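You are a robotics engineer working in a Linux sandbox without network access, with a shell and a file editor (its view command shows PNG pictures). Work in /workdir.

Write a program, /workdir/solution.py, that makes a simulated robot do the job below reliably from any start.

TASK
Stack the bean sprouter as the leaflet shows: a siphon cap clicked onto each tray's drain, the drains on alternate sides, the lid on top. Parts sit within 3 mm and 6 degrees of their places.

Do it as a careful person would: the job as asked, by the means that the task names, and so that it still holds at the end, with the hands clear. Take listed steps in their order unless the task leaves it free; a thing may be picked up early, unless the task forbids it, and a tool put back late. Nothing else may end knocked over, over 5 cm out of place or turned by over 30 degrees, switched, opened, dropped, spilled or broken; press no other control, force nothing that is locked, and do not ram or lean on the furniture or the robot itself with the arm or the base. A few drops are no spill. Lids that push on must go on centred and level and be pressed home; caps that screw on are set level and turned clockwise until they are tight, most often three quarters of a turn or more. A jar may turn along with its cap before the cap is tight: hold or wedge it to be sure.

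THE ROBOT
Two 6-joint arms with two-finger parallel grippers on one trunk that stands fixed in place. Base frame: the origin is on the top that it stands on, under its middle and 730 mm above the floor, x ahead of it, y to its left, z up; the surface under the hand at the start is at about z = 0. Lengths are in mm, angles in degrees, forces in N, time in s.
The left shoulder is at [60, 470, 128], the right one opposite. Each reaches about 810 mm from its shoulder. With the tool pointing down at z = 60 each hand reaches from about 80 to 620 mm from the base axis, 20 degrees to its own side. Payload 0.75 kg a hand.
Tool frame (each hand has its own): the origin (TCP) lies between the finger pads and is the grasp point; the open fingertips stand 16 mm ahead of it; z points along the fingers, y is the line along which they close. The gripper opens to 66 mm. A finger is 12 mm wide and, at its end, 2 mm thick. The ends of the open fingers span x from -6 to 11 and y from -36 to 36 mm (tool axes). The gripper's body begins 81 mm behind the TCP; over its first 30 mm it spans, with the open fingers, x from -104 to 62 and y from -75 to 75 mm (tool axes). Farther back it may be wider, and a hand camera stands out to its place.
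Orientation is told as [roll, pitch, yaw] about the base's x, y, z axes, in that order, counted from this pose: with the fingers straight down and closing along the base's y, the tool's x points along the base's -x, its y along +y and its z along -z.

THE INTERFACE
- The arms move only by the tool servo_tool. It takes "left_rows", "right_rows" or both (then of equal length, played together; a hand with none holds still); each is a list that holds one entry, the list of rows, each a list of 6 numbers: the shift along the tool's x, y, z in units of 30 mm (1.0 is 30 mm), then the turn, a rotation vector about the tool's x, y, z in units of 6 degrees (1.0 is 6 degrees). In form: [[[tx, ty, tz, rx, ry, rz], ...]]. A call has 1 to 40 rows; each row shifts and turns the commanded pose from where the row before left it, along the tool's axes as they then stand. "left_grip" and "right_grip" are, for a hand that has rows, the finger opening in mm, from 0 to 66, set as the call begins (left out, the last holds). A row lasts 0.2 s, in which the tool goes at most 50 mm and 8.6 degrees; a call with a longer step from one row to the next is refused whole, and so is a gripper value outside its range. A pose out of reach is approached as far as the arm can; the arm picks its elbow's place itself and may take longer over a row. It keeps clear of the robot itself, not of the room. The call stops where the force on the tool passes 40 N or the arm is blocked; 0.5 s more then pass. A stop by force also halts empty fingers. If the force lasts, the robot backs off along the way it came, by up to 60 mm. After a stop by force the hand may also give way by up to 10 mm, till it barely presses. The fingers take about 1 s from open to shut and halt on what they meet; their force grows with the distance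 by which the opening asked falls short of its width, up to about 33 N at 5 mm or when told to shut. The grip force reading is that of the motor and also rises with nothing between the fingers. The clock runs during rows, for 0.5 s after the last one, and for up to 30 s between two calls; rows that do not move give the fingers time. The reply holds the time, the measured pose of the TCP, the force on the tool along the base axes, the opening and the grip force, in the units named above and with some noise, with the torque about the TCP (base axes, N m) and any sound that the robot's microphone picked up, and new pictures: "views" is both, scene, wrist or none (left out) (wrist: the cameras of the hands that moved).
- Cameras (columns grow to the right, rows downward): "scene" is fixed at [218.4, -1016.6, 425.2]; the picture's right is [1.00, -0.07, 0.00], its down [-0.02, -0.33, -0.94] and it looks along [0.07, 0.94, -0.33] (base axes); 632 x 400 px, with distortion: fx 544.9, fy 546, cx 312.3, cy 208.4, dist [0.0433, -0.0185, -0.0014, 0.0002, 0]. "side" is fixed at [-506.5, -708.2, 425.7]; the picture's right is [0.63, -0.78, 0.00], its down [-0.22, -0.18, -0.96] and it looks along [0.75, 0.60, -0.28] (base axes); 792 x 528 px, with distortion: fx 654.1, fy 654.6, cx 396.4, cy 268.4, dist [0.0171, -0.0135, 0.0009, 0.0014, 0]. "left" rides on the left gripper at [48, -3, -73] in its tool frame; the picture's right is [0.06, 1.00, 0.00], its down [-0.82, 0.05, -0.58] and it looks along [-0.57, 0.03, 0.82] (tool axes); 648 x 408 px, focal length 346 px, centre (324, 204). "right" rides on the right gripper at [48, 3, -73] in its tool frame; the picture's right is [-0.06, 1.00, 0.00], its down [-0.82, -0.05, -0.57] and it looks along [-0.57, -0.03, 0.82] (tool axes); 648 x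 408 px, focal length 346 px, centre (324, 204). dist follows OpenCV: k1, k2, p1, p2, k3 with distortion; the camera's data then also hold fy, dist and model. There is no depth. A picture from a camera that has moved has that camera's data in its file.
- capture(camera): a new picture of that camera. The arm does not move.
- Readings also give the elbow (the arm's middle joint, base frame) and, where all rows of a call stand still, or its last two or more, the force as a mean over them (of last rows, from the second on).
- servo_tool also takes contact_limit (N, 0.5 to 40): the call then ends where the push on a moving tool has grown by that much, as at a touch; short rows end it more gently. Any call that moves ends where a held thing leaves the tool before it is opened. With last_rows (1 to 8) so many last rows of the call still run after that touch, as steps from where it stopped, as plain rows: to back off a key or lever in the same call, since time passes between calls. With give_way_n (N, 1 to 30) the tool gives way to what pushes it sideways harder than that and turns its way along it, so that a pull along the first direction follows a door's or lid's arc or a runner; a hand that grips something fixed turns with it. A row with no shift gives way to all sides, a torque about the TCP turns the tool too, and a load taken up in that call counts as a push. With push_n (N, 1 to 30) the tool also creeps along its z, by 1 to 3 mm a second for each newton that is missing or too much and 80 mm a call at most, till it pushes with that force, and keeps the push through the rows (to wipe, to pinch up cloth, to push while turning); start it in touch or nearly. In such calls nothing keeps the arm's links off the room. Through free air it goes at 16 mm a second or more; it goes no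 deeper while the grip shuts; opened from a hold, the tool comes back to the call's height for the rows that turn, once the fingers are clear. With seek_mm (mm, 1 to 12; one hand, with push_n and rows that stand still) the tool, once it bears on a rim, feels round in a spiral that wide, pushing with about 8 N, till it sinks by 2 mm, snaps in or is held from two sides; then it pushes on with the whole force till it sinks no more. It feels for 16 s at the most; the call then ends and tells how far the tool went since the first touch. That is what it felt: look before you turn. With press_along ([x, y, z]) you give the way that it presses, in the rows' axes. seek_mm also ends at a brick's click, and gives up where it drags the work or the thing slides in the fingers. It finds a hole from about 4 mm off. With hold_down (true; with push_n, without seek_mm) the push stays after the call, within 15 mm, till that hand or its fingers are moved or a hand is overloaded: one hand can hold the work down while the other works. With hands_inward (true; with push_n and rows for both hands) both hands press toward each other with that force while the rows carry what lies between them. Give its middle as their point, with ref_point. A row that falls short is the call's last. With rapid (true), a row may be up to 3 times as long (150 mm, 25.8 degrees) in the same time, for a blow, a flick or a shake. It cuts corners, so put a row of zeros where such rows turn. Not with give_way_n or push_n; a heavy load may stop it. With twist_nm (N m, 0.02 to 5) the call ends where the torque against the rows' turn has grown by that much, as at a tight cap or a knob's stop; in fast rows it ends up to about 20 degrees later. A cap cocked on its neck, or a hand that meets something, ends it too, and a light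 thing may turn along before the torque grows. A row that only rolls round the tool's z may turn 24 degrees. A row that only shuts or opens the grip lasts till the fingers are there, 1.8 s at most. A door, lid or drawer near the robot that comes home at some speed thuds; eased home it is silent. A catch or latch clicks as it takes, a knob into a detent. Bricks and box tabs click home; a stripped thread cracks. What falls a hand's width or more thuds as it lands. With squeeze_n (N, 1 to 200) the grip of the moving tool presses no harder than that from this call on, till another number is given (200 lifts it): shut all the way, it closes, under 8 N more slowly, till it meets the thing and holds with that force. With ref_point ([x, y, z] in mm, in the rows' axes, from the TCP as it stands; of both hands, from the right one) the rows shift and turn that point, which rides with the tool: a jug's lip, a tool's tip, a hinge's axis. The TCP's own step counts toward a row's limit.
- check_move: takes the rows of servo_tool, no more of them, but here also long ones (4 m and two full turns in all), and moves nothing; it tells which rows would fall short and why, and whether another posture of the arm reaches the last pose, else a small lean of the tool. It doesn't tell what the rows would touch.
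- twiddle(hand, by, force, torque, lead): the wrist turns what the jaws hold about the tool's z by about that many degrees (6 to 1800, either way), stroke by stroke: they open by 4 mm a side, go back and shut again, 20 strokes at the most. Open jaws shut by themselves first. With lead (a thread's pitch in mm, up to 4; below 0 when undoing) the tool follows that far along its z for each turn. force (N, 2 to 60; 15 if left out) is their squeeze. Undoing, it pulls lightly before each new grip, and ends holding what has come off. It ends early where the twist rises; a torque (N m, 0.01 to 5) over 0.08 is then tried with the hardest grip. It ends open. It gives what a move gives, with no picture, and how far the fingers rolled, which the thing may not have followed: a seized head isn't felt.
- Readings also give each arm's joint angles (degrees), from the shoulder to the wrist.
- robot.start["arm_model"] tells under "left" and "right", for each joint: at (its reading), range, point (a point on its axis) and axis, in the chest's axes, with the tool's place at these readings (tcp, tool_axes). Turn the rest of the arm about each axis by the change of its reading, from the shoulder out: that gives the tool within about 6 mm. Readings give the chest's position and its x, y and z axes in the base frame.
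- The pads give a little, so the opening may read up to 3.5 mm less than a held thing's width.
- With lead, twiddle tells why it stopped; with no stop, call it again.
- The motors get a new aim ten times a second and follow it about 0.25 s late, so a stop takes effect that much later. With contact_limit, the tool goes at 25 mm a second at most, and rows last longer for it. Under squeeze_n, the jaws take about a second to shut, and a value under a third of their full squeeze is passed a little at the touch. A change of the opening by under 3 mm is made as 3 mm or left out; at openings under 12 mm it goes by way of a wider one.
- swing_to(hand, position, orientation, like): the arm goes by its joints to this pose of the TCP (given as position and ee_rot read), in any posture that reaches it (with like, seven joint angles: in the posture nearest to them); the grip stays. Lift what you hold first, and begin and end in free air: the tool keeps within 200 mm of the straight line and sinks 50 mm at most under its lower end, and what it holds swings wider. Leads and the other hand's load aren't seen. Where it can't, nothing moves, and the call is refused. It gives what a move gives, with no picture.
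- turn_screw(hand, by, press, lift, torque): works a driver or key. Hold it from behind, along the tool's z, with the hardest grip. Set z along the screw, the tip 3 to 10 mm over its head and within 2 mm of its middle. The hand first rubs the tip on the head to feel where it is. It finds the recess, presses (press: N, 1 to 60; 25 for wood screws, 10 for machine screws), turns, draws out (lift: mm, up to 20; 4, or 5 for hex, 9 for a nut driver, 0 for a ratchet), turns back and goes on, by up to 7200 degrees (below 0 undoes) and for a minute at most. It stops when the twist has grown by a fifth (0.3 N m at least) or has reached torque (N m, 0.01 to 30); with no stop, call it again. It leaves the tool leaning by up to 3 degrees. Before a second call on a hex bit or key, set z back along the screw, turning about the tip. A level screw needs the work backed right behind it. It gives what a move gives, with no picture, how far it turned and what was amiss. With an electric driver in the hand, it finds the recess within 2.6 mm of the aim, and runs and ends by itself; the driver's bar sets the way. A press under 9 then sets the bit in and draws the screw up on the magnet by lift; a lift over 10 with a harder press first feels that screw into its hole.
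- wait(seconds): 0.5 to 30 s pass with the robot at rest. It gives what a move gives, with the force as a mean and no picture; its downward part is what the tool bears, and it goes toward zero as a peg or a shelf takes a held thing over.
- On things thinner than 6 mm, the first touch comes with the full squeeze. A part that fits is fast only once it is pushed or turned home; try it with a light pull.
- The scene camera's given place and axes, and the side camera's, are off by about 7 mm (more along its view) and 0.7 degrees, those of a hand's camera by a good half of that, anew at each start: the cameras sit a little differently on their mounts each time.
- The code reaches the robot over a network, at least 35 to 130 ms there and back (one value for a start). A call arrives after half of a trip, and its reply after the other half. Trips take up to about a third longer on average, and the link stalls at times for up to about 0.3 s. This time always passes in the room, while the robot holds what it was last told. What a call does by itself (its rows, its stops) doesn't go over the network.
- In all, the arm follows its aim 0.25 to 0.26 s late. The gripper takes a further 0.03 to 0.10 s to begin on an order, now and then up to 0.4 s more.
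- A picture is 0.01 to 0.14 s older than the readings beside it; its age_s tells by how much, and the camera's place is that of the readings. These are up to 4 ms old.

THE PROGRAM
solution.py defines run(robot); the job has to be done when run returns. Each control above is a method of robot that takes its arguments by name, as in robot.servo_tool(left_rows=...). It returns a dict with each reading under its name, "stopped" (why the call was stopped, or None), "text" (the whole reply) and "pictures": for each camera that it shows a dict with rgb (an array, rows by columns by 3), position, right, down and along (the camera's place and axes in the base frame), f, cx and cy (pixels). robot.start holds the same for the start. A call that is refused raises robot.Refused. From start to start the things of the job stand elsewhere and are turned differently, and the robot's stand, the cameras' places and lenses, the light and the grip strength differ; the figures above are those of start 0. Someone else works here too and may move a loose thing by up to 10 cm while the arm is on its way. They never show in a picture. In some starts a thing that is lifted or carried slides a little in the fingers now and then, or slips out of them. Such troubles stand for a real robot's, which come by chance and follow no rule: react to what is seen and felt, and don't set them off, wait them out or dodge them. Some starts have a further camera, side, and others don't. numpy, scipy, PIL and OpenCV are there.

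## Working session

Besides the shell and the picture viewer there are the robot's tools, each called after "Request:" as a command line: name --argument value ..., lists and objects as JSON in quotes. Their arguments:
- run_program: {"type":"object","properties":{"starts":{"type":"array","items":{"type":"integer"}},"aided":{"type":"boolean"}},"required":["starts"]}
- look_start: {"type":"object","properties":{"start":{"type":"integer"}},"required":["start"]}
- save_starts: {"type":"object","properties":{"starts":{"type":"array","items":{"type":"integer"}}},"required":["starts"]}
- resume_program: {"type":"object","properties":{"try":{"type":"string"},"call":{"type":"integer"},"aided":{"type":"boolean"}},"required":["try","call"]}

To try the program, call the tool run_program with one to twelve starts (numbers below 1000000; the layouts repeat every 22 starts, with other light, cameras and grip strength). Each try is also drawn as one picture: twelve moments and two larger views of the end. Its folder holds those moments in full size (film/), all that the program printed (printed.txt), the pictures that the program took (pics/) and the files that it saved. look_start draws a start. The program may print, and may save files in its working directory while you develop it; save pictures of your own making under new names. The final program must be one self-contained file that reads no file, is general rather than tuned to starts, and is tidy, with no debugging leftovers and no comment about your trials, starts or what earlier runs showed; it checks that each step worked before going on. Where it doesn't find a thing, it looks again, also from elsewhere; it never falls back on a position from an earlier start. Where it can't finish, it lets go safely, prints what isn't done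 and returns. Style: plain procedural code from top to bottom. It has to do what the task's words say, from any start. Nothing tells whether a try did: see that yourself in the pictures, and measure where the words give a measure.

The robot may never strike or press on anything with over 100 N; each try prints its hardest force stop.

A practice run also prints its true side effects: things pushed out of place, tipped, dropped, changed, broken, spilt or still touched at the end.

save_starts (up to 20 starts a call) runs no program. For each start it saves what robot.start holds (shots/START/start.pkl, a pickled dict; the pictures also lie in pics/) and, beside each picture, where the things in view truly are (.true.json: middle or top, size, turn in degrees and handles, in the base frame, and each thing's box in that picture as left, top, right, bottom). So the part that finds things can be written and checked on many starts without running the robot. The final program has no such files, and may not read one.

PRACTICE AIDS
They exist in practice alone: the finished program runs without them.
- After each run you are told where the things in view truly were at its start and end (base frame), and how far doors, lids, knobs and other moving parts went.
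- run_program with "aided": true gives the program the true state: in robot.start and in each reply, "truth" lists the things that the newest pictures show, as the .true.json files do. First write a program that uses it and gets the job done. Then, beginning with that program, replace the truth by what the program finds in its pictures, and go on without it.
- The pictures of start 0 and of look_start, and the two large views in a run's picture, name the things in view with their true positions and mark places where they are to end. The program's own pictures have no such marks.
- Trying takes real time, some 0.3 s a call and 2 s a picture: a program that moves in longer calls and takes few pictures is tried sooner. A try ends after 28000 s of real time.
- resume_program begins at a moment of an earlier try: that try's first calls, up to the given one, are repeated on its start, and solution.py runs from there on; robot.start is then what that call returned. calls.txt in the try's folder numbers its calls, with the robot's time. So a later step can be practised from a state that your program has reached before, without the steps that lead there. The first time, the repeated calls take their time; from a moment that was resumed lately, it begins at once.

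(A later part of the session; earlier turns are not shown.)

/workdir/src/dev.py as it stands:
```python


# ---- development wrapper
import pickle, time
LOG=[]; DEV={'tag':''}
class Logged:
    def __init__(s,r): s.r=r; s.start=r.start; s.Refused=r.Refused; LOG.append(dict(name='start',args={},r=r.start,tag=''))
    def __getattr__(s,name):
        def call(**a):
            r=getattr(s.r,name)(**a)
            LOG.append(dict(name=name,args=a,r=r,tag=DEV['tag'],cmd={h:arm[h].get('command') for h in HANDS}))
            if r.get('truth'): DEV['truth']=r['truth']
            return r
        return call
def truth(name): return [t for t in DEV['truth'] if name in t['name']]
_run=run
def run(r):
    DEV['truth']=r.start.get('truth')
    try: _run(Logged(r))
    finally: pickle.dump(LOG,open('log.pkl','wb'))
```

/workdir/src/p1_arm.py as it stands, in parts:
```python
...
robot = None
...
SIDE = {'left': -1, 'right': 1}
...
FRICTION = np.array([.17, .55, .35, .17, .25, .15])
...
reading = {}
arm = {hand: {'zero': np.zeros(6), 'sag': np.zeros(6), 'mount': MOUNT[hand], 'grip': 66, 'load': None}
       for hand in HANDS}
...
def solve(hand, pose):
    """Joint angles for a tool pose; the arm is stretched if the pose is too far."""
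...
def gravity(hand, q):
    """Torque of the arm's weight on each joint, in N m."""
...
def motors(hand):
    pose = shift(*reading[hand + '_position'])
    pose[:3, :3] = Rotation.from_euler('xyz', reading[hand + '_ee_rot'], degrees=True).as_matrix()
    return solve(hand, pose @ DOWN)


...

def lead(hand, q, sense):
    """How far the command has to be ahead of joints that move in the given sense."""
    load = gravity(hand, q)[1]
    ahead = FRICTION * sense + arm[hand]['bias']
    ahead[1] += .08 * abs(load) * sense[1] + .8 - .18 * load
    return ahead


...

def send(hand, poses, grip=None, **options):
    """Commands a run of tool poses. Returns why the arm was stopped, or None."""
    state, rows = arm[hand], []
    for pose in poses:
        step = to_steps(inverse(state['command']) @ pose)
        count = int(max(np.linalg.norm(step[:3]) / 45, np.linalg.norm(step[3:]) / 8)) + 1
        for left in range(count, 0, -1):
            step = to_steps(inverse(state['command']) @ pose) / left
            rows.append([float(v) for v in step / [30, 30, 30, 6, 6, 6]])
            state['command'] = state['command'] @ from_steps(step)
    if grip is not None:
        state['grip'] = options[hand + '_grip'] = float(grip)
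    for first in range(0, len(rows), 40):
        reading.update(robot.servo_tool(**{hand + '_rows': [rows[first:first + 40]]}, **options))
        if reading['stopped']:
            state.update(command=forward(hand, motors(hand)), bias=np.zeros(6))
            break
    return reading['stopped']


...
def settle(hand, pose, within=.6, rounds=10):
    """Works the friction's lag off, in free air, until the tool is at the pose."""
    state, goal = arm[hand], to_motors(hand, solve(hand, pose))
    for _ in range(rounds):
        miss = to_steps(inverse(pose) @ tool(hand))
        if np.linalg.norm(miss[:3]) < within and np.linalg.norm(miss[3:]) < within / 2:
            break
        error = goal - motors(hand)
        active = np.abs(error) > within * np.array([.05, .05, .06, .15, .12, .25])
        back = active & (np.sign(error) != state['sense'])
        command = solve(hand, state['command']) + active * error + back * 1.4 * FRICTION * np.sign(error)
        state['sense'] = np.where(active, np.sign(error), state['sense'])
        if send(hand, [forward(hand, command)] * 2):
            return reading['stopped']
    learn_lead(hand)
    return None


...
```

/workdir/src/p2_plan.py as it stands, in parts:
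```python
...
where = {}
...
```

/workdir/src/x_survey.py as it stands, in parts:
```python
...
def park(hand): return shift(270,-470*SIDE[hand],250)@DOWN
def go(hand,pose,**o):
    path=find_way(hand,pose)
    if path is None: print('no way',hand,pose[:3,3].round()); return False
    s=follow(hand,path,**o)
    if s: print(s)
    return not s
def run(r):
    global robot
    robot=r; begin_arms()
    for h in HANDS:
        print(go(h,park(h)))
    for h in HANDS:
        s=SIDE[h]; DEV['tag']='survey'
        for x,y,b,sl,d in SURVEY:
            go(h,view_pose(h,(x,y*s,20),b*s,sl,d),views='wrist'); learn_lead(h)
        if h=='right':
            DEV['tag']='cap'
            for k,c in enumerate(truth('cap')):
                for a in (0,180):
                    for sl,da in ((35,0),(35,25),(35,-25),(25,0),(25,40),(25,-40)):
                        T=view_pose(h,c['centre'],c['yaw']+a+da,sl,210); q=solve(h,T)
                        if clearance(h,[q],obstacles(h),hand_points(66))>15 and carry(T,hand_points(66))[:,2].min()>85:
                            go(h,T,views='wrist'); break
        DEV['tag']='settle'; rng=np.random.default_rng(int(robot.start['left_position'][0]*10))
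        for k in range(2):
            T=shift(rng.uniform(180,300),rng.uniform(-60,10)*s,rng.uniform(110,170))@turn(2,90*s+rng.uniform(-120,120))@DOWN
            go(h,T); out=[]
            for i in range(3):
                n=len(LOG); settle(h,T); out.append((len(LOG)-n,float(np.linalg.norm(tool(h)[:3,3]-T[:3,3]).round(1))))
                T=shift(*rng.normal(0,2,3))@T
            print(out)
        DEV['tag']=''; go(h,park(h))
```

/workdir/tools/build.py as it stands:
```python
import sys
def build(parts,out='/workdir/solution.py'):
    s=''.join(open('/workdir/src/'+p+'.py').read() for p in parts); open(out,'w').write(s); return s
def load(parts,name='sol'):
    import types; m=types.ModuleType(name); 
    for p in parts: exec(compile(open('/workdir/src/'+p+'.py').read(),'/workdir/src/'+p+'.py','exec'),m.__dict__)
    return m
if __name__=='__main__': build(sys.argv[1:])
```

View /workdir/tmp/a.png

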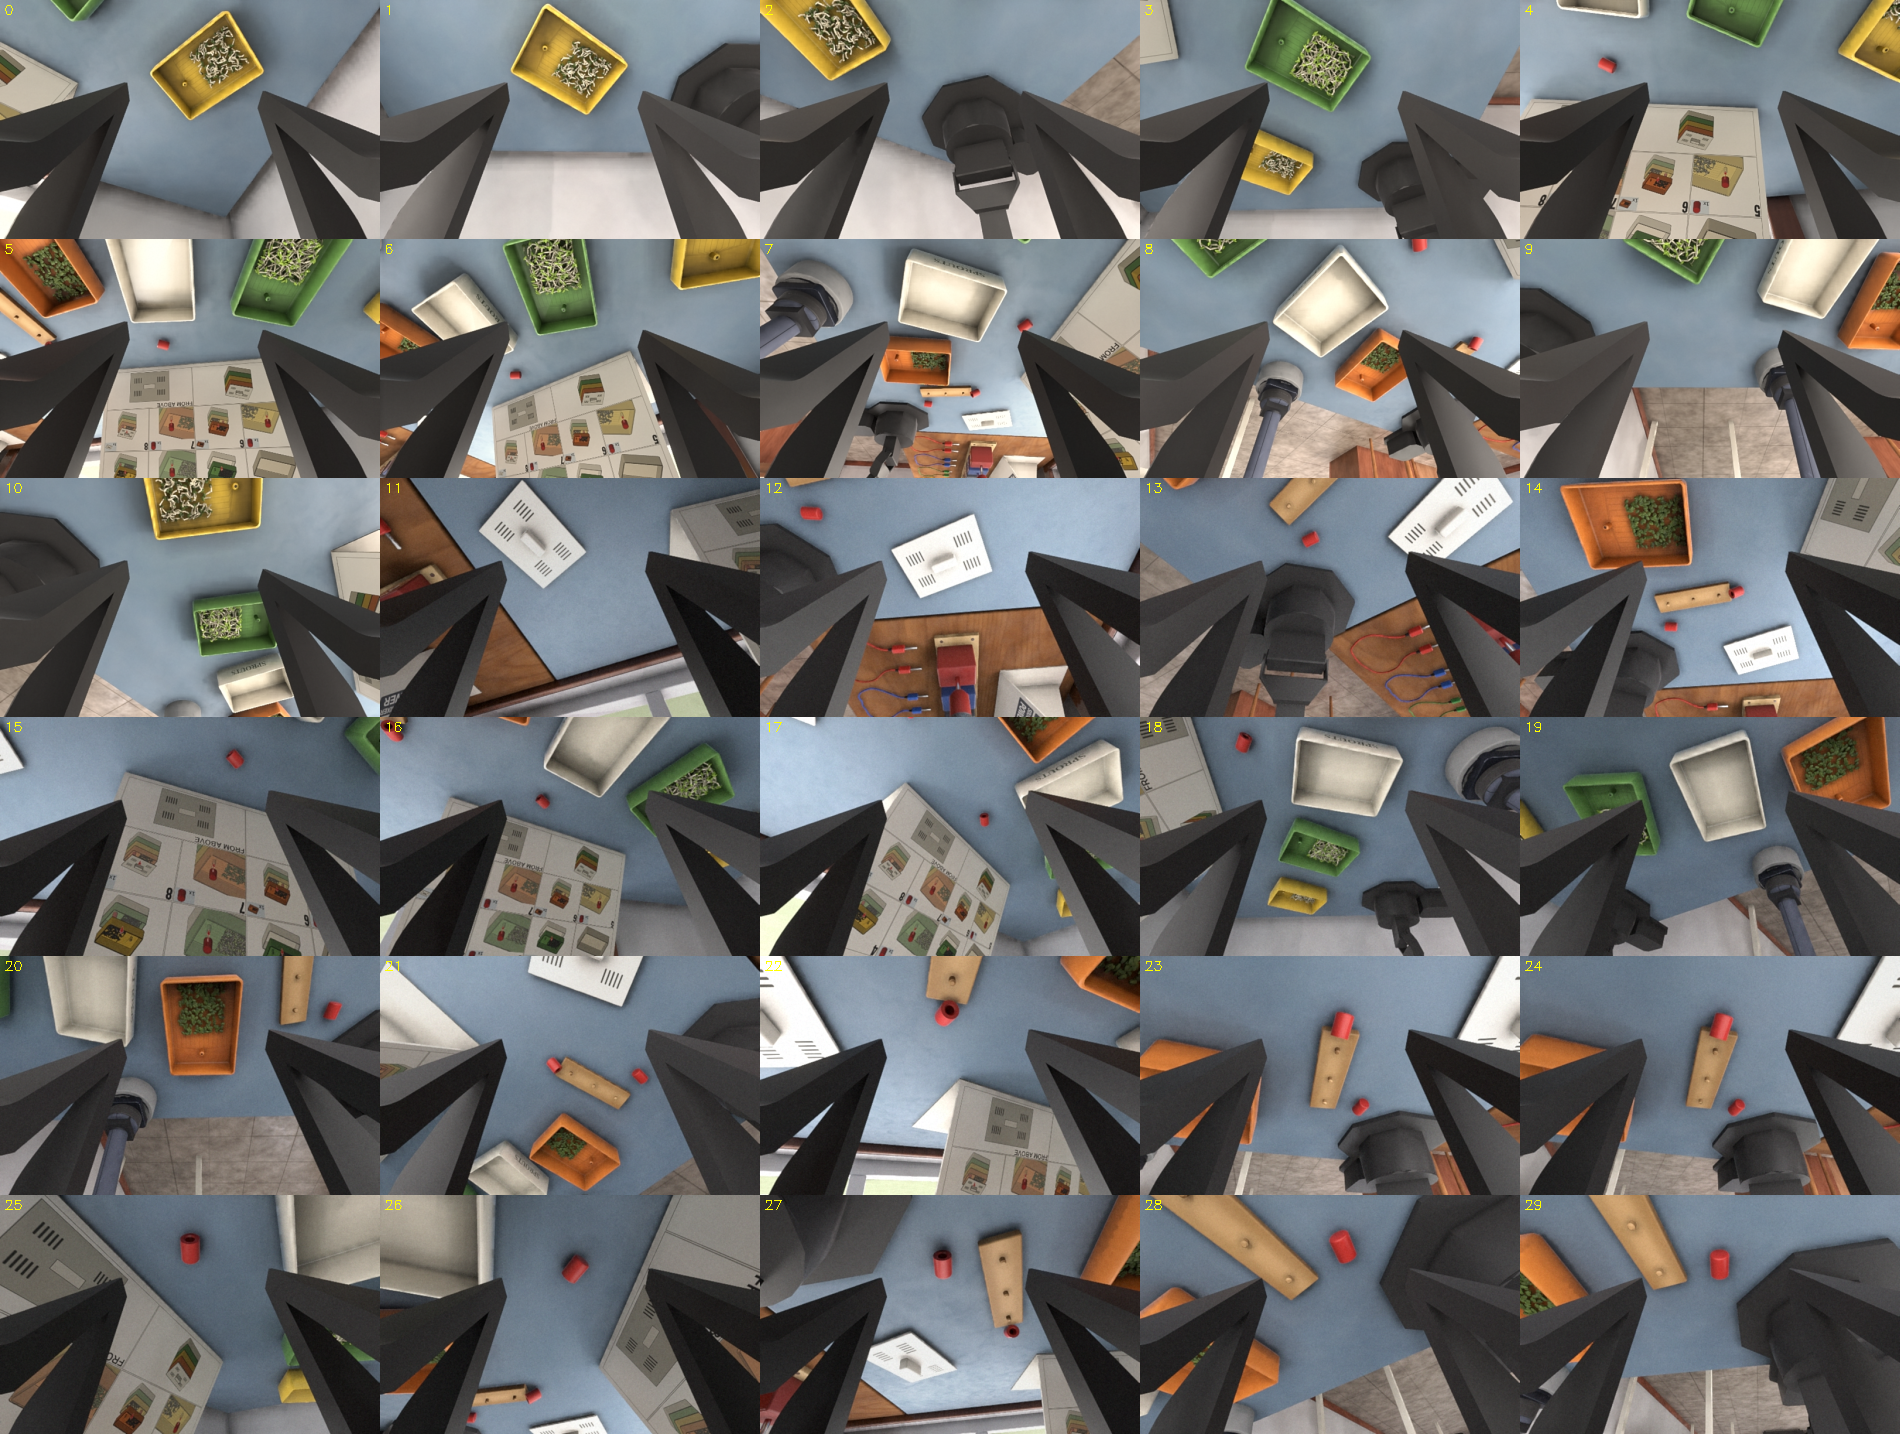

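```bash
cd /workdir; cat > tmp/t.py <<'EOF'
import sys; sys.path.insert(0,'tools')
from build import load
import numpy as np,pickle,cv2,time
np.set_printoptions(suppress=True,precision=2,linewidth=170,sign='+',floatmode='fixed')
S=load(['p1_arm','p2_plan']); globals().update({k:v for k,v in S.__dict__.items() if k[0]!='_'})
L=pickle.load(open('runs/009_start1/log.pkl','rb'))
def jr(r,h):
    q=r[h+'_joint angles']; s=SIDE[h]; return np.array([s*q[0],q[1],q[3],s*q[4],q[5],s*q[6]])
print('idle right arm')
for e in L[20:28]:
    reading.update(e['r']); print(e['r']['right_position'],e['r']['right_ee_rot'],motors('right'),jr(e['r'],'right'))
n=0
for i,e in enumerate(L):
    if e['tag']!='settle': continue
    h='left' if 'left_rows' in e['args'] else 'right'; reading.update(e['r']); q=motors(h); c=solve(h,e['cmd'][h]); j=jr(e['r'],h)
    if len(e['args'][h+'_rows'][0])<=2 and n<22: print(c-last[0],j-last[1],c-j,q-j); n+=1
    last=(c,j)
EOF
python3 tmp/t.py
```

```text
idle right arm
[267.1, -470.4, 247.4] [0.4, 0.4, 0.1] [  -0.49  -28.40 +113.26   +0.40  +95.54   -0.55] [  -0.50  -28.40 +113.20   +0.40  +95.60   -0.50]
[267.1, -470.4, 247.4] [0.4, 0.4, 0.1] [  -0.49  -28.40 +113.26   +0.40  +95.54   -0.55] [  -0.50  -28.40 +113.20   +0.40  +95.60   -0.50]
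[267.1, -470.4, 247.4] [0.4, 0.4, 0.1] [  -0.49  -28.40 +113.26   +0.40  +95.54   -0.55] [  -0.50  -28.40 +113.20   +0.40  +95.60   -0.50]
[267.1, -470.4, 247.5] [0.4, 0.3, 0.1] [  -0.49  -28.46 +113.28   +0.40  +95.48   -0.56] [  -0.50  -28.40 +113.20   +0.40  +95.60   -0.50]
[267.1, -470.4, 247.5] [0.4, 0.3, 0.1] [  -0.49  -28.46 +113.28   +0.40  +95.48   -0.56] [  -0.50  -28.40 +113.20   +0.40  +95.60   -0.50]
[267.0, -470.4, 247.5] [0.4, 0.3, 0.1] [  -0.49  -28.48 +113.30   +0.40  +95.49   -0.56] [  -0.50  -28.40 +113.20   +0.40  +95.60   -0.50]
[267.0, -470.4, 247.5] [0.4, 0.3, 0.1] [  -0.49  -28.48 +113.30   +0.40  +95.49   -0.56] [  -0.50  -28.40 +113.20   +0.40  +95.60   -0.50]
[267.0, -470.4, 247.5] [0.4, 0.3, 0.1] [  -0.49  -28.48 +113.30   +0.40  +95.49   -0.56] [  -0.50  -28.40 +113.20   +0.40  +95.60   -0.50]
[+0.76 -0.84 +0.63 -0.85 -0.00 +0.36] [+0.50 +0.00 +0.00 -1.10 +0.00 +0.60] [+0.20 -0.53 +0.18 -0.40 -0.06 +0.09] [-0.03 +0.02 +0.01 -0.01 -0.01 -0.12]
[+0.00 -0.10 +0.19 +0.45 -0.00 -0.00] [+0.00 +0.00 +0.00 +0.10 +0.20 +0.00] [+0.20 -0.63 +0.37 -0.05 -0.26 +0.09] [+0.03 +0.01 -0.04 +0.03 -0.01 -0.06]
[+0.09 -0.35 +1.23 +0.00 -0.95 -0.00] [+0.10 +0.00 +1.30 +0.30 -1.10 +0.00] [+0.19 -0.98 +0.30 -0.35 -0.10 +0.09] [-0.02 -0.04 +0.09 -0.07 -0.06 -0.03]
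[+0.04 -0.30 -0.69 -0.37 +0.55 -0.00] [+0.00 +0.00 +0.00 -0.40 +0.10 +0.00] [+0.23 -1.28 -0.38 -0.33 +0.35 +0.09] [+0.03 +0.03 -0.09 -0.02 +0.00 -0.05]
[+0.00 -0.37 +0.00 +0.46 -0.00 -0.00] [+0.10 +0.00 -0.30 +0.50 +0.40 +0.00] [+0.13 -1.65 -0.08 -0.36 -0.05 +0.09] [-0.06 -0.04 +0.07 +0.04 -0.02 -0.08]
[+0.00 -0.29 +0.62 -0.58 -0.69 -0.00] [+0.00 -0.10 +0.10 -0.20 -0.60 +0.00] [+0.13 -1.85 +0.43 -0.74 -0.14 +0.09] [-0.01 +0.05 -0.03 -0.10 +0.08 -0.01]
[-0.31 -0.29 +0.12 +0.00 +0.52 -0.00] [-0.20 -0.20 +0.30 -0.20 +0.40 -0.20] [+0.02 -1.94 +0.26 -0.54 -0.02 +0.29] [+0.03 -0.07 +0.07 -0.06 +0.02 -0.06]
[+0.33 +0.80 -0.77 +0.39 -0.53 +0.17] [+0.20 -0.10 -0.20 +0.10 -0.30 +0.10] [+0.15 -1.03 -0.31 -0.25 -0.25 +0.36] [-0.03 +0.08 -0.06 -0.07 +0.11 -0.03]
[-0.50 +0.20 -0.28 +0.00 +0.50 -0.39] [-0.20 +0.00 -0.40 +0.00 +0.20 -0.10] [-0.15 -0.83 -0.19 -0.25 +0.06 +0.07] [+0.06 +0.07 -0.07 -0.06 +0.04 -0.04]
[-0.15 +0.20 +0.62 +0.00 -0.00 -0.00] [-0.20 +0.00 +0.00 +0.10 +0.10 +0.00] [-0.10 -0.63 +0.43 -0.35 -0.04 +0.07] [+0.01 +0.01 -0.01 -0.02 -0.05 -0.10]
[+0.34 +0.27 +0.07 +0.00 -0.00 -0.00] [+0.10 +0.00 +0.50 +0.00 -0.20 +0.00] [+0.14 -0.36 +0.00 -0.35 +0.16 +0.07] [+0.00 +0.05 -0.08 -0.03 +0.10 +0.00]
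[+0.00 +0.22 -0.85 +0.00 -0.00 -0.00] [+0.00 +0.00 -0.70 +0.10 +0.40 +0.00] [+0.14 -0.14 -0.14 -0.45 -0.24 +0.07] [+0.03 +0.03 -0.01 -0.05 +0.00 +0.03]
[-0.27 +0.25 +0.76 -0.39 -0.59 -0.00] [+0.00 +0.00 +0.10 -0.20 -0.60 +0.00] [-0.13 +0.11 +0.52 -0.64 -0.24 +0.07] [+0.01 +0.11 -0.12 -0.05 +0.17 +0.01]
[+0.00 +0.17 +0.29 +0.00 +0.54 -0.00] [-0.10 +0.10 +0.20 -0.20 +0.40 +0.00] [-0.03 +0.18 +0.61 -0.44 -0.10 +0.07] [+0.02 -0.06 +0.13 -0.01 -0.05 -0.06]
[+0.32 +0.24 -0.66 +0.45 -0.00 -0.00] [+0.20 +0.30 +0.00 +0.10 +0.10 +0.10] [+0.08 +0.12 -0.05 -0.09 -0.20 -0.03] [+0.06 -0.05 +0.01 -0.05 +0.02 +0.07]
[-0.40 -0.84 -0.04 +0.15 -0.51 -0.28] [-0.20 +0.00 -0.10 +0.40 -0.50 -0.20] [-0.11 -0.72 +0.01 -0.34 -0.22 -0.11] [+0.02 -0.02 +0.06 -0.01 -0.01 -0.10]
[+0.32 -0.10 +0.00 -0.53 +0.72 -0.00] [+0.10 +0.00 +0.00 -0.60 +0.30 -0.10] [+0.10 -0.83 +0.01 -0.27 +0.20 -0.01] [+0.05 -0.01 -0.05 +0.02 +0.05 -0.04]
[-0.28 -0.11 +0.61 +0.52 -0.00 -0.00] [+0.00 -0.10 +0.10 +0.20 +0.20 +0.00] [-0.18 -0.84 +0.51 +0.05 +0.00 -0.01] [+0.03 +0.06 -0.05 -0.05 +0.07 -0.06]
[+0.00 -0.96 -0.87 -0.47 +0.92 -0.29] [+0.00 -0.80 -0.30 -0.40 +0.90 -0.30] [+0.10 -1.89 -0.35 -0.27 -0.06 -0.29] [-0.02 +0.04 -0.02 -0.03 -0.05 -0.01]
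[+0.00 -0.18 +0.00 +0.37 -0.71 -0.00] [+0.00 -0.40 -0.10 +0.00 -0.60 -0.30] [+0.10 -1.68 -0.25 +0.10 -0.17 +0.01] [+0.02 +0.08 -0.11 -0.05 +0.11 +0.04]
[-0.29 +0.95 +0.65 +0.15 +0.43 +0.42] [-0.20 +0.00 +0.10 +0.60 +0.30 +0.10] [+0.00 -0.73 +0.30 -0.35 -0.04 +0.33] [+0.04 -0.01 +0.01 -0.07 -0.05 -0.02]
[+0.36 +0.27 -0.55 -0.66 -0.00 +0.17] [+0.20 +0.00 +0.00 -0.70 +0.00 +0.30] [+0.16 -0.46 -0.25 -0.31 -0.04 +0.19] [-0.06 -0.06 +0.08 +0.05 -0.06 -0.13]
```

```bash
cd /workdir; python3 - <<'EOF'
s=open('src/p1_arm.py').read()
s=s.replace('''def send(hand, poses, grip=None, **options):''','''def send(hand, poses, grip=None, views='none', **options):''')
s=s.replace('''        reading.update(robot.servo_tool(**{hand + '_rows': [rows[first:first + 40]]}, **options))
''','''        options.update({hand + '_rows': [rows[first:first + 40]], 'views': views if first + 40 >= len(rows) else 'none'})
        reading.update(robot.servo_tool(**options))
''')
s=s.replace('''def lead(hand, q, sense):
    """How far the command has to be ahead of joints that move in the given sense."""
    load = gravity(hand, q)[1]
    ahead = FRICTION * sense + arm[hand]['bias']
    ahead[1] += .08 * abs(load) * sense[1] + .8 - .18 * load
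    return ahead
''','''def lead(hand, q, sense):
    """How far the command has to be ahead of joints that move in the given sense."""
    load = gravity(hand, q)[1]
    ahead = FRICTION * sense + arm[hand]['bias']
    ahead[1] += .08 * abs(load) * sense[1] + .8 - .18 * load
    return ahead
''')
s=s.replace('''        active = np.abs(error) > within * np.array([.05, .05, .06, .15, .12, .25])
        back = active & (np.sign(error) != state['sense'])
        command = solve(hand, state['command']) + active * error + back * 1.4 * FRICTION * np.sign(error)
        state['sense'] = np.where(active, np.sign(error), state['sense'])
''','''        active = np.abs(error) > [.08, .1, .1, .2, .2, .3]
        sense = np.where(active, np.sign(error), state['sense'])
        slack = lead(hand, goal, sense) - lead(hand, goal, state['sense'])
        command = solve(hand, state['command']) + error * [.7, 1, .9, .6, .6, .7] + slack * [.3, .85, .6, .2, .3, .2]
        state['sense'] = sense
''')
open('src/p1_arm.py','w').write(s)
s=open('src/x_survey.py').read()
s=s.replace("truth('cap')","truth('siphon cap')").replace("        print(go(h,park(h)))","        go(h,park(h))").replace("settle(h,T)","settle(h,T,.8)").replace("            print(out)\n","            DEV.setdefault('out',[]).extend(out)\n")+"    print(DEV['out'])\n"
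open('src/x_survey.py','w').write(s)
EOF
python3 tools/build.py p1_arm p2_plan x_survey dev
```

```text
(no output)
```

Request:
run_program --starts '[0,2,3,4,5,6,7,8,9,10,11]' --aided true

```text
start 0: the program ran to its end; ended at 241 s after 116 calls; force stops 0; side effects: none; picture: runs/010_start0/film.png
truly, at the start (base frame, mm): sprouter drip dish middle [234.0, 12.0, 23.0], turned -96.0 degrees; green sprouting tray middle [270.0, 222.0, 23.0], turned 108.0 degrees; yellow sprouting tray middle [278.0, 425.0, 23.0], turned 146.0 degrees; orange sprouting tray middle [323.0, -176.0, 23.0], turned 4.0 degrees; vented sprouter lid middle [461.0, -394.0, 15.0], turned -126.0 degrees; siphon cap middle [161.0, -363.0, 9.0], turned 109.0 degrees; siphon cap middle [156.0, -197.0, 9.0], turned -35.0 degrees; siphon cap middle [143.0, -295.0, 9.0], turned 27.0 degrees; peg rack middle [278.0, -278.0, 9.0], turned -90.0 degrees; leaflet middle [525.0, -16.0, 133.0], turned -92.0 degrees
truly, at the end (base frame, mm): sprouter drip dish middle [234.0, 12.0, 23.0], turned -96.0 degrees; green sprouting tray middle [270.0, 222.0, 23.0], turned 108.0 degrees; yellow sprouting tray middle [278.0, 425.0, 23.0], turned 146.0 degrees; orange sprouting tray middle [323.0, -176.0, 23.0], turned 4.0 degrees; vented sprouter lid middle [461.0, -394.0, 15.0], turned -126.0 degrees; siphon cap middle [161.0, -363.0, 9.0], turned 109.0 degrees; siphon cap middle [156.0, -197.0, 9.0], turned -35.0 degrees; siphon cap middle [143.0, -295.0, 9.0], turned 27.0 degrees; peg rack middle [278.0, -278.0, 9.0], turned -90.0 degrees; red plug middle [245.0, -670.0, 8.0], turned -90.0 degrees; red lead middle [124.0, -710.0, 3.0]
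[(3, 0.6), (6, 0.5), (8, 0.6), (10, 0.8), (7, 0.4), (2, 0.8), (8, 0.7), (5, 0.7), (2, 0.3), (6, 0.5), (10, 1.7), (9, 0.8)]

start 2: the program ran to its end; ended at 233 s after 92 calls; force stops 0; side effects: none; picture: runs/010_start2/film.png
truly, at the start (base frame, mm): sprouter drip dish middle [245.0, -49.0, 23.0], turned -138.0 degrees; green sprouting tray middle [179.0, 131.0, 23.0], turned 1.0 degrees; yellow sprouting tray middle [420.0, 281.0, 23.0], turned 45.0 degrees; orange sprouting tray middle [298.0, -230.0, 23.0], turned 178.0 degrees; vented sprouter lid middle [337.0, -488.0, 15.0], turned 143.0 degrees; siphon cap middle [202.0, -416.0, 9.0], turned -39.0 degrees; siphon cap middle [190.0, -315.0, 9.0], turned 170.0 degrees; siphon cap middle [237.0, -374.0, 9.0], turned 178.0 degrees; leaflet middle [540.0, -81.0, 133.0], turned -86.0 degrees; peg rack middle [278.0, -328.0, 9.0], turned -90.0 degrees; red plug middle [245.0, -720.0, 8.0], turned -90.0 degrees
truly, at the end (base frame, mm): sprouter drip dish middle [245.0, -49.0, 23.0], turned -138.0 degrees; green sprouting tray middle [179.0, 131.0, 23.0], turned 1.0 degrees; yellow sprouting tray middle [420.0, 281.0, 23.0], turned 45.0 degrees; orange sprouting tray middle [298.0, -230.0, 23.0], turned 178.0 degrees; vented sprouter lid middle [337.0, -488.0, 15.0], turned 143.0 degrees; siphon cap middle [202.0, -416.0, 9.0], turned -39.0 degrees; siphon cap middle [190.0, -315.0, 9.0], turned 170.0 degrees; siphon cap middle [237.0, -374.0, 9.0], turned 178.0 degrees; peg rack middle [278.0, -328.0, 9.0], turned -90.0 degrees; red plug middle [245.0, -720.0, 8.0], turned -90.0 degrees; red lead middle [124.0, -760.0, 3.0]
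[(8, 0.7), (4, 0.5), (3, 0.3), (3, 0.6), (2, 0.4), (2, 0.7), (7, 0.5), (2, 0.3), (3, 0.5), (2, 0.6), (3, 0.4), (9, 0.5)]

start 3: the program ran to its end; ended at 209 s after 89 calls; force stops 0; side effects: none; picture: runs/010_start3/film.png
truly, at the start (base frame, mm): sprouter drip dish middle [296.0, 5.0, 23.0], turned -71.0 degrees; green sprouting tray middle [296.0, 185.0, 23.0], turned -5.0 degrees; yellow sprouting tray middle [294.0, 372.0, 23.0], turned -156.0 degrees; orange sprouting tray middle [239.0, -182.0, 23.0], turned 1.0 degrees; vented sprouter lid middle [364.0, -416.0, 15.0], turned 157.0 degrees; siphon cap middle [186.0, -297.0, 9.0], turned -163.0 degrees; siphon cap middle [382.0, -168.0, 9.0], turned -153.0 degrees; siphon cap middle [190.0, -375.0, 9.0], turned 62.0 degrees; peg rack middle [278.0, -278.0, 9.0], turned -90.0 degrees; leaflet middle [543.0, -4.0, 133.0], turned -94.0 degrees
truly, at the end (base frame, mm): sprouter drip dish middle [296.0, 5.0, 23.0], turned -71.0 degrees; green sprouting tray middle [296.0, 185.0, 23.0], turned -5.0 degrees; yellow sprouting tray middle [294.0, 372.0, 23.0], turned -156.0 degrees; orange sprouting tray middle [239.0, -182.0, 23.0], turned 1.0 degrees; vented sprouter lid middle [364.0, -416.0, 15.0], turned 157.0 degrees; siphon cap middle [186.0, -297.0, 9.0], turned -163.0 degrees; siphon cap middle [382.0, -168.0, 9.0], turned -153.0 degrees; siphon cap middle [190.0, -375.0, 9.0], turned 62.0 degrees; peg rack middle [278.0, -278.0, 9.0], turned -90.0 degrees; red plug middle [245.0, -670.0, 8.0], turned -90.0 degrees; red plug middle [245.0, -750.0, 8.0], turned -90.0 degrees
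[(4, 0.6), (8, 0.7), (4, 0.8), (3, 0.6), (2, 0.7), (5, 0.4), (3, 0.6), (2, 0.5), (6, 0.7), (6, 0.4), (3, 0.6), (3, 0.2)]

start 4: the program ran to its end; ended at 213 s after 88 calls; force stops 0; side effects: none; picture: runs/010_start4/film.png
truly, at the start (base frame, mm): sprouter drip dish middle [250.0, 29.0, 23.0], turned -26.0 degrees; green sprouting tray middle [194.0, 204.0, 23.0], turned 7.0 degrees; yellow sprouting tray middle [267.0, 413.0, 23.0], turned 31.0 degrees; orange sprouting tray middle [231.0, -148.0, 23.0], turned 88.0 degrees; vented sprouter lid middle [382.0, -409.0, 15.0], turned 125.0 degrees; siphon cap middle [332.0, -126.0, 9.0], turned 145.0 degrees; siphon cap middle [148.0, -150.0, 9.0], turned -126.0 degrees; siphon cap middle [135.0, -87.0, 9.0], turned 15.0 degrees; leaflet middle [533.0, 106.0, 133.0], turned -79.0 degrees; peg rack middle [278.0, -278.0, 9.0], turned -90.0 degrees
truly, at the end (base frame, mm): sprouter drip dish middle [250.0, 29.0, 23.0], turned -26.0 degrees; green sprouting tray middle [194.0, 204.0, 23.0], turned 7.0 degrees; yellow sprouting tray middle [267.0, 413.0, 23.0], turned 31.0 degrees; orange sprouting tray middle [231.0, -148.0, 23.0], turned 88.0 degrees; vented sprouter lid middle [382.0, -409.0, 15.0], turned 125.0 degrees; siphon cap middle [332.0, -126.0, 9.0], turned 145.0 degrees; siphon cap middle [148.0, -150.0, 9.0], turned -126.0 degrees; siphon cap middle [135.0, -87.0, 9.0], turned 15.0 degrees; peg rack middle [278.0, -278.0, 9.0], turned -90.0 degrees; red plug middle [245.0, -670.0, 8.0], turned -90.0 degrees; red lead middle [124.0, -710.0, 3.0]
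[(4, 0.6), (3, 0.7), (10, 2.0), (5, 0.8), (3, 0.5), (2, 0.7), (2, 0.6), (5, 0.6), (6, 0.5), (2, 0.5), (4, 0.5), (2, 0.6)]

start 5: the program ran to its end; ended at 220 s after 98 calls; force stops 0; side effects: none; picture: runs/010_start5/film.png
truly, at the start (base frame, mm): sprouter drip dish middle [230.0, -21.0, 23.0], turned -95.0 degrees; green sprouting tray middle [211.0, 204.0, 23.0], turned 178.0 degrees; yellow sprouting tray middle [293.0, 388.0, 23.0], turned 157.0 degrees; orange sprouting tray middle [175.0, -225.0, 23.0], turned 174.0 degrees; vented sprouter lid middle [269.0, -434.0, 15.0], turned -174.0 degrees; siphon cap middle [400.0, -344.0, 9.0], turned -38.0 degrees; siphon cap middle [247.0, -526.0, 9.0], turned 110.0 degrees; siphon cap middle [178.0, -336.0, 9.0], turned -23.0 degrees; peg rack middle [314.0, -334.0, 9.0], turned -90.0 degrees; red plug middle [245.0, -720.0, 8.0], turned -90.0 degrees
truly, at the end (base frame, mm): sprouter drip dish middle [230.0, -21.0, 23.0], turned -95.0 degrees; green sprouting tray middle [211.0, 204.0, 23.0], turned 178.0 degrees; yellow sprouting tray middle [293.0, 388.0, 23.0], turned 157.0 degrees; orange sprouting tray middle [175.0, -225.0, 23.0], turned 174.0 degrees; vented sprouter lid middle [269.0, -434.0, 15.0], turned -174.0 degrees; siphon cap middle [400.0, -344.0, 9.0], turned -38.0 degrees; siphon cap middle [247.0, -526.0, 9.0], turned 110.0 degrees; siphon cap middle [178.0, -336.0, 9.0], turned -23.0 degrees; peg rack middle [314.0, -334.0, 9.0], turned -90.0 degrees; red plug middle [245.0, -720.0, 8.0], turned -90.0 degrees; red lead middle [124.0, -760.0, 3.0]; red plug middle [245.0, -800.0, 8.0], turned -90.0 degrees
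[(3, 0.5), (5, 0.8), (4, 0.8), (3, 0.5), (5, 0.5), (4, 0.4), (5, 0.8), (1, 0.6), (8, 0.6), (5, 0.4), (5, 0.7), (10, 0.5)]

start 6: the program ran to its end; ended at 242 s after 102 calls; force stops 0; side effects: none; picture: runs/010_start6/film.png
truly, at the start (base frame, mm): sprouter drip dish middle [200.0, -8.0, 23.0], turned -12.0 degrees; green sprouting tray middle [288.0, 158.0, 23.0], turned 170.0 degrees; yellow sprouting tray middle [236.0, 321.0, 23.0], turned 4.0 degrees; orange sprouting tray middle [224.0, -182.0, 23.0], turned 0.0 degrees; vented sprouter lid middle [277.0, -458.0, 15.0], turned -32.0 degrees; siphon cap middle [331.0, -43.0, 9.0], turned -82.0 degrees; siphon cap middle [137.0, -306.0, 9.0], turned -30.0 degrees; siphon cap middle [382.0, -243.0, 9.0], turned 15.0 degrees; leaflet middle [536.0, -6.0, 133.0], turned -84.0 degrees; peg rack middle [278.0, -278.0, 9.0], turned -90.0 degrees
truly, at the end (base frame, mm): sprouter drip dish middle [200.0, -8.0, 23.0], turned -12.0 degrees; green sprouting tray middle [288.0, 158.0, 23.0], turned 170.0 degrees; yellow sprouting tray middle [236.0, 321.0, 23.0], turned 4.0 degrees; orange sprouting tray middle [224.0, -182.0, 23.0], turned 0.0 degrees; vented sprouter lid middle [277.0, -458.0, 15.0], turned -32.0 degrees; siphon cap middle [331.0, -43.0, 9.0], turned -82.0 degrees; siphon cap middle [137.0, -306.0, 9.0], turned -30.0 degrees; siphon cap middle [382.0, -243.0, 9.0], turned 15.0 degrees; peg rack middle [278.0, -278.0, 9.0], turned -90.0 degrees; red plug middle [245.0, -670.0, 8.0], turned -90.0 degrees; red plug middle [245.0, -750.0, 8.0], turned -90.0 degrees; red lead middle [124.0, -710.0, 3.0]
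[(10, 1.1), (7, 0.4), (3, 0.1), (7, 0.8), (6, 0.5), (2, 0.8), (5, 0.7), (6, 0.5), (1, 0.4), (7, 0.6), (3, 0.5), (6, 0.6)]

start 7: the program ran to its end; ended at 204 s after 79 calls; force stops 0; side effects: none; picture: runs/010_start7/film.png
truly, at the start (base frame, mm): sprouter drip dish middle [293.0, -3.0, 23.0], turned -92.0 degrees; green sprouting tray middle [225.0, 171.0, 23.0], turned 0.0 degrees; yellow sprouting tray middle [240.0, 325.0, 23.0], turned -180.0 degrees; orange sprouting tray middle [281.0, -165.0, 23.0], turned 1.0 degrees; vented sprouter lid middle [429.0, -440.0, 15.0], turned -173.0 degrees; siphon cap middle [141.0, -92.0, 9.0], turned 49.0 degrees; siphon cap middle [164.0, -7.0, 9.0], turned -59.0 degrees; siphon cap middle [366.0, -309.0, 9.0], turned 171.0 degrees; peg rack middle [278.0, -278.0, 9.0], turned -90.0 degrees; leaflet middle [506.0, 38.0, 133.0], turned -81.0 degrees
truly, at the end (base frame, mm): sprouter drip dish middle [293.0, -3.0, 23.0], turned -92.0 degrees; green sprouting tray middle [225.0, 171.0, 23.0], turned 0.0 degrees; yellow sprouting tray middle [240.0, 325.0, 23.0], turned -180.0 degrees; orange sprouting tray middle [281.0, -165.0, 23.0], turned 1.0 degrees; vented sprouter lid middle [429.0, -440.0, 15.0], turned -173.0 degrees; siphon cap middle [141.0, -92.0, 9.0], turned 49.0 degrees; siphon cap middle [164.0, -7.0, 9.0], turned -59.0 degrees; siphon cap middle [366.0, -309.0, 9.0], turned 171.0 degrees; peg rack middle [278.0, -278.0, 9.0], turned -90.0 degrees; red plug middle [245.0, -670.0, 8.0], turned -90.0 degrees; red plug middle [245.0, -750.0, 8.0], turned -90.0 degrees; red lead middle [124.0, -710.0, 3.0]
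[(2, 0.4), (9, 0.6), (2, 0.4), (4, 0.7), (1, 0.5), (2, 0.8), (9, 0.6), (2, 0.7), (1, 0.6), (2, 0.1), (2, 0.6), (3, 0.7)]

start 8: the program ran to its end; ended at 240 s after 108 calls; force stops 0; side effects: none; picture: runs/010_start8/film.png
truly, at the start (base frame, mm): sprouter drip dish middle [294.0, -15.0, 23.0], turned -91.0 degrees; green sprouting tray middle [110.0, 161.0, 23.0], turned -128.0 degrees; yellow sprouting tray middle [293.0, 415.0, 23.0], turned 166.0 degrees; orange sprouting tray middle [270.0, -168.0, 23.0], turned 1.0 degrees; vented sprouter lid middle [274.0, -460.0, 15.0], turned -127.0 degrees; siphon cap middle [172.0, -44.0, 9.0], turned -96.0 degrees; siphon cap middle [413.0, -317.0, 9.0], turned -7.0 degrees; siphon cap middle [142.0, -243.0, 9.0], turned 9.0 degrees; leaflet middle [543.0, 54.0, 133.0], turned -104.0 degrees; peg rack middle [219.0, -282.0, 9.0], turned -106.0 degrees
truly, at the end (base frame, mm): sprouter drip dish middle [294.0, -15.0, 23.0], turned -91.0 degrees; green sprouting tray middle [110.0, 161.0, 23.0], turned -128.0 degrees; yellow sprouting tray middle [293.0, 415.0, 23.0], turned 166.0 degrees; orange sprouting tray middle [270.0, -168.0, 23.0], turned 1.0 degrees; vented sprouter lid middle [274.0, -460.0, 15.0], turned -127.0 degrees; siphon cap middle [172.0, -44.0, 9.0], turned -96.0 degrees; siphon cap middle [413.0, -317.0, 9.0], turned -7.0 degrees; siphon cap middle [142.0, -243.0, 9.0], turned 9.0 degrees; peg rack middle [219.0, -282.0, 9.0], turned -106.0 degrees; red plug middle [245.0, -670.0, 8.0], turned -90.0 degrees; red plug middle [245.0, -750.0, 8.0], turned -90.0 degrees; red lead middle [124.0, -710.0, 3.0]
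[(10, 1.6), (9, 0.6), (4, 0.6), (4, 0.7), (6, 0.7), (1, 0.6), (6, 0.8), (5, 0.7), (10, 0.9), (4, 0.7), (6, 0.6), (3, 0.7)]

start 9: the program ran to its end; ended at 210 s after 94 calls; force stops 0; side effects: none; picture: runs/010_start9/film.png
truly, at the start (base frame, mm): sprouter drip dish middle [267.0, -23.0, 23.0], turned 7.0 degrees; green sprouting tray middle [327.0, 175.0, 23.0], turned 108.0 degrees; yellow sprouting tray middle [253.0, 388.0, 23.0], turned -28.0 degrees; orange sprouting tray middle [259.0, -180.0, 23.0], turned -1.0 degrees; vented sprouter lid middle [297.0, -446.0, 15.0], turned 119.0 degrees; siphon cap middle [179.0, -373.0, 9.0], turned -170.0 degrees; siphon cap middle [384.0, -218.0, 9.0], turned -85.0 degrees; siphon cap middle [400.0, -281.0, 9.0], turned 115.0 degrees; leaflet middle [547.0, -21.0, 133.0], turned -97.0 degrees; peg rack middle [278.0, -278.0, 9.0], turned -90.0 degrees
truly, at the end (base frame, mm): sprouter drip dish middle [267.0, -23.0, 23.0], turned 7.0 degrees; green sprouting tray middle [327.0, 175.0, 23.0], turned 108.0 degrees; yellow sprouting tray middle [253.0, 388.0, 23.0], turned -28.0 degrees; orange sprouting tray middle [259.0, -180.0, 23.0], turned -1.0 degrees; vented sprouter lid middle [297.0, -446.0, 15.0], turned 119.0 degrees; siphon cap middle [179.0, -373.0, 9.0], turned -170.0 degrees; siphon cap middle [384.0, -218.0, 9.0], turned -85.0 degrees; siphon cap middle [400.0, -281.0, 9.0], turned 115.0 degrees; peg rack middle [278.0, -278.0, 9.0], turned -90.0 degrees; red plug middle [245.0, -670.0, 8.0], turned -90.0 degrees; red plug middle [245.0, -750.0, 8.0], turned -90.0 degrees; red lead middle [124.0, -710.0, 3.0]
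[(3, 0.4), (0, 0.8), (3, 0.4), (1, 0.5), (10, 0.7), (3, 0.7), (2, 0.7), (10, 1.0), (4, 0.4), (9, 0.4), (3, 0.6), (6, 0.7)]

start 10: the program ran to its end; ended at 238 s after 100 calls; force stops 0; side effects: none; picture: runs/010_start10/film.png
truly, at the start (base frame, mm): sprouter drip dish middle [206.0, 13.0, 23.0], turned -119.0 degrees; green sprouting tray middle [212.0, 215.0, 23.0], turned -66.0 degrees; yellow sprouting tray middle [379.0, 437.0, 23.0], turned 82.0 degrees; orange sprouting tray middle [244.0, -170.0, 23.0], turned 90.0 degrees; vented sprouter lid middle [393.0, -419.0, 15.0], turned -100.0 degrees; siphon cap middle [345.0, -234.0, 9.0], turned 27.0 degrees; siphon cap middle [353.0, -125.0, 9.0], turned 134.0 degrees; siphon cap middle [165.0, -346.0, 9.0], turned 99.0 degrees; peg rack middle [278.0, -278.0, 9.0], turned -90.0 degrees; leaflet middle [502.0, -27.0, 133.0], turned -92.0 degrees
truly, at the end (base frame, mm): sprouter drip dish middle [206.0, 13.0, 23.0], turned -119.0 degrees; green sprouting tray middle [212.0, 215.0, 23.0], turned -66.0 degrees; yellow sprouting tray middle [379.0, 437.0, 23.0], turned 82.0 degrees; orange sprouting tray middle [244.0, -170.0, 23.0], turned 90.0 degrees; vented sprouter lid middle [393.0, -419.0, 15.0], turned -100.0 degrees; siphon cap middle [345.0, -234.0, 9.0], turned 27.0 degrees; siphon cap middle [353.0, -125.0, 9.0], turned 134.0 degrees; siphon cap middle [165.0, -346.0, 9.0], turned 99.0 degrees; peg rack middle [278.0, -278.0, 9.0], turned -90.0 degrees; red plug middle [245.0, -670.0, 8.0], turned -90.0 degrees; red plug middle [245.0, -750.0, 8.0], turned -90.0 degrees; red lead middle [124.0, -710.0, 3.0]
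[(9, 0.6), (6, 0.6), (7, 0.7), (2, 0.7), (1, 0.6), (2, 0.6), (3, 0.6), (3, 0.8), (10, 0.8), (3, 0.5), (3, 0.7), (10, 1.1)]

start 11: the program ran to its end; ended at 213 s after 84 calls; force stops 0; side effects: none; picture: runs/010_start11/film.png
truly, at the start (base frame, mm): sprouter drip dish middle [194.0, 38.0, 23.0], turned 70.0 degrees; green sprouting tray middle [280.0, 318.0, 23.0], turned -108.0 degrees; yellow sprouting tray middle [464.0, 321.0, 23.0], turned 115.0 degrees; orange sprouting tray middle [314.0, -144.0, 23.0], turned 1.0 degrees; vented sprouter lid middle [362.0, -424.0, 15.0], turned -61.0 degrees; siphon cap middle [162.0, -163.0, 9.0], turned -114.0 degrees; siphon cap middle [334.0, -44.0, 9.0], turned -72.0 degrees; siphon cap middle [275.0, -269.0, 9.0], turned 37.0 degrees; peg rack middle [177.0, -288.0, 9.0], turned -56.0 degrees; leaflet middle [541.0, -55.0, 133.0], turned -100.0 degrees
truly, at the end (base frame, mm): sprouter drip dish middle [194.0, 38.0, 23.0], turned 70.0 degrees; green sprouting tray middle [280.0, 318.0, 23.0], turned -108.0 degrees; yellow sprouting tray middle [464.0, 321.0, 23.0], turned 115.0 degrees; orange sprouting tray middle [314.0, -144.0, 23.0], turned 1.0 degrees; vented sprouter lid middle [362.0, -424.0, 15.0], turned -61.0 degrees; siphon cap middle [162.0, -163.0, 9.0], turned -114.0 degrees; siphon cap middle [334.0, -44.0, 9.0], turned -72.0 degrees; siphon cap middle [275.0, -269.0, 9.0], turned 37.0 degrees; peg rack middle [177.0, -288.0, 9.0], turned -56.0 degrees; red plug middle [245.0, -670.0, 8.0], turned -90.0 degrees; red plug middle [245.0, -750.0, 8.0], turned -90.0 degrees; red lead middle [124.0, -710.0, 3.0]
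[(6, 0.3), (3, 0.8), (1, 0.6), (4, 0.7), (3, 0.2), (10, 1.2), (2, 0.1), (2, 0.4), (3, 0.8), (2, 0.8), (6, 0.7), (4, 0.7)]
```

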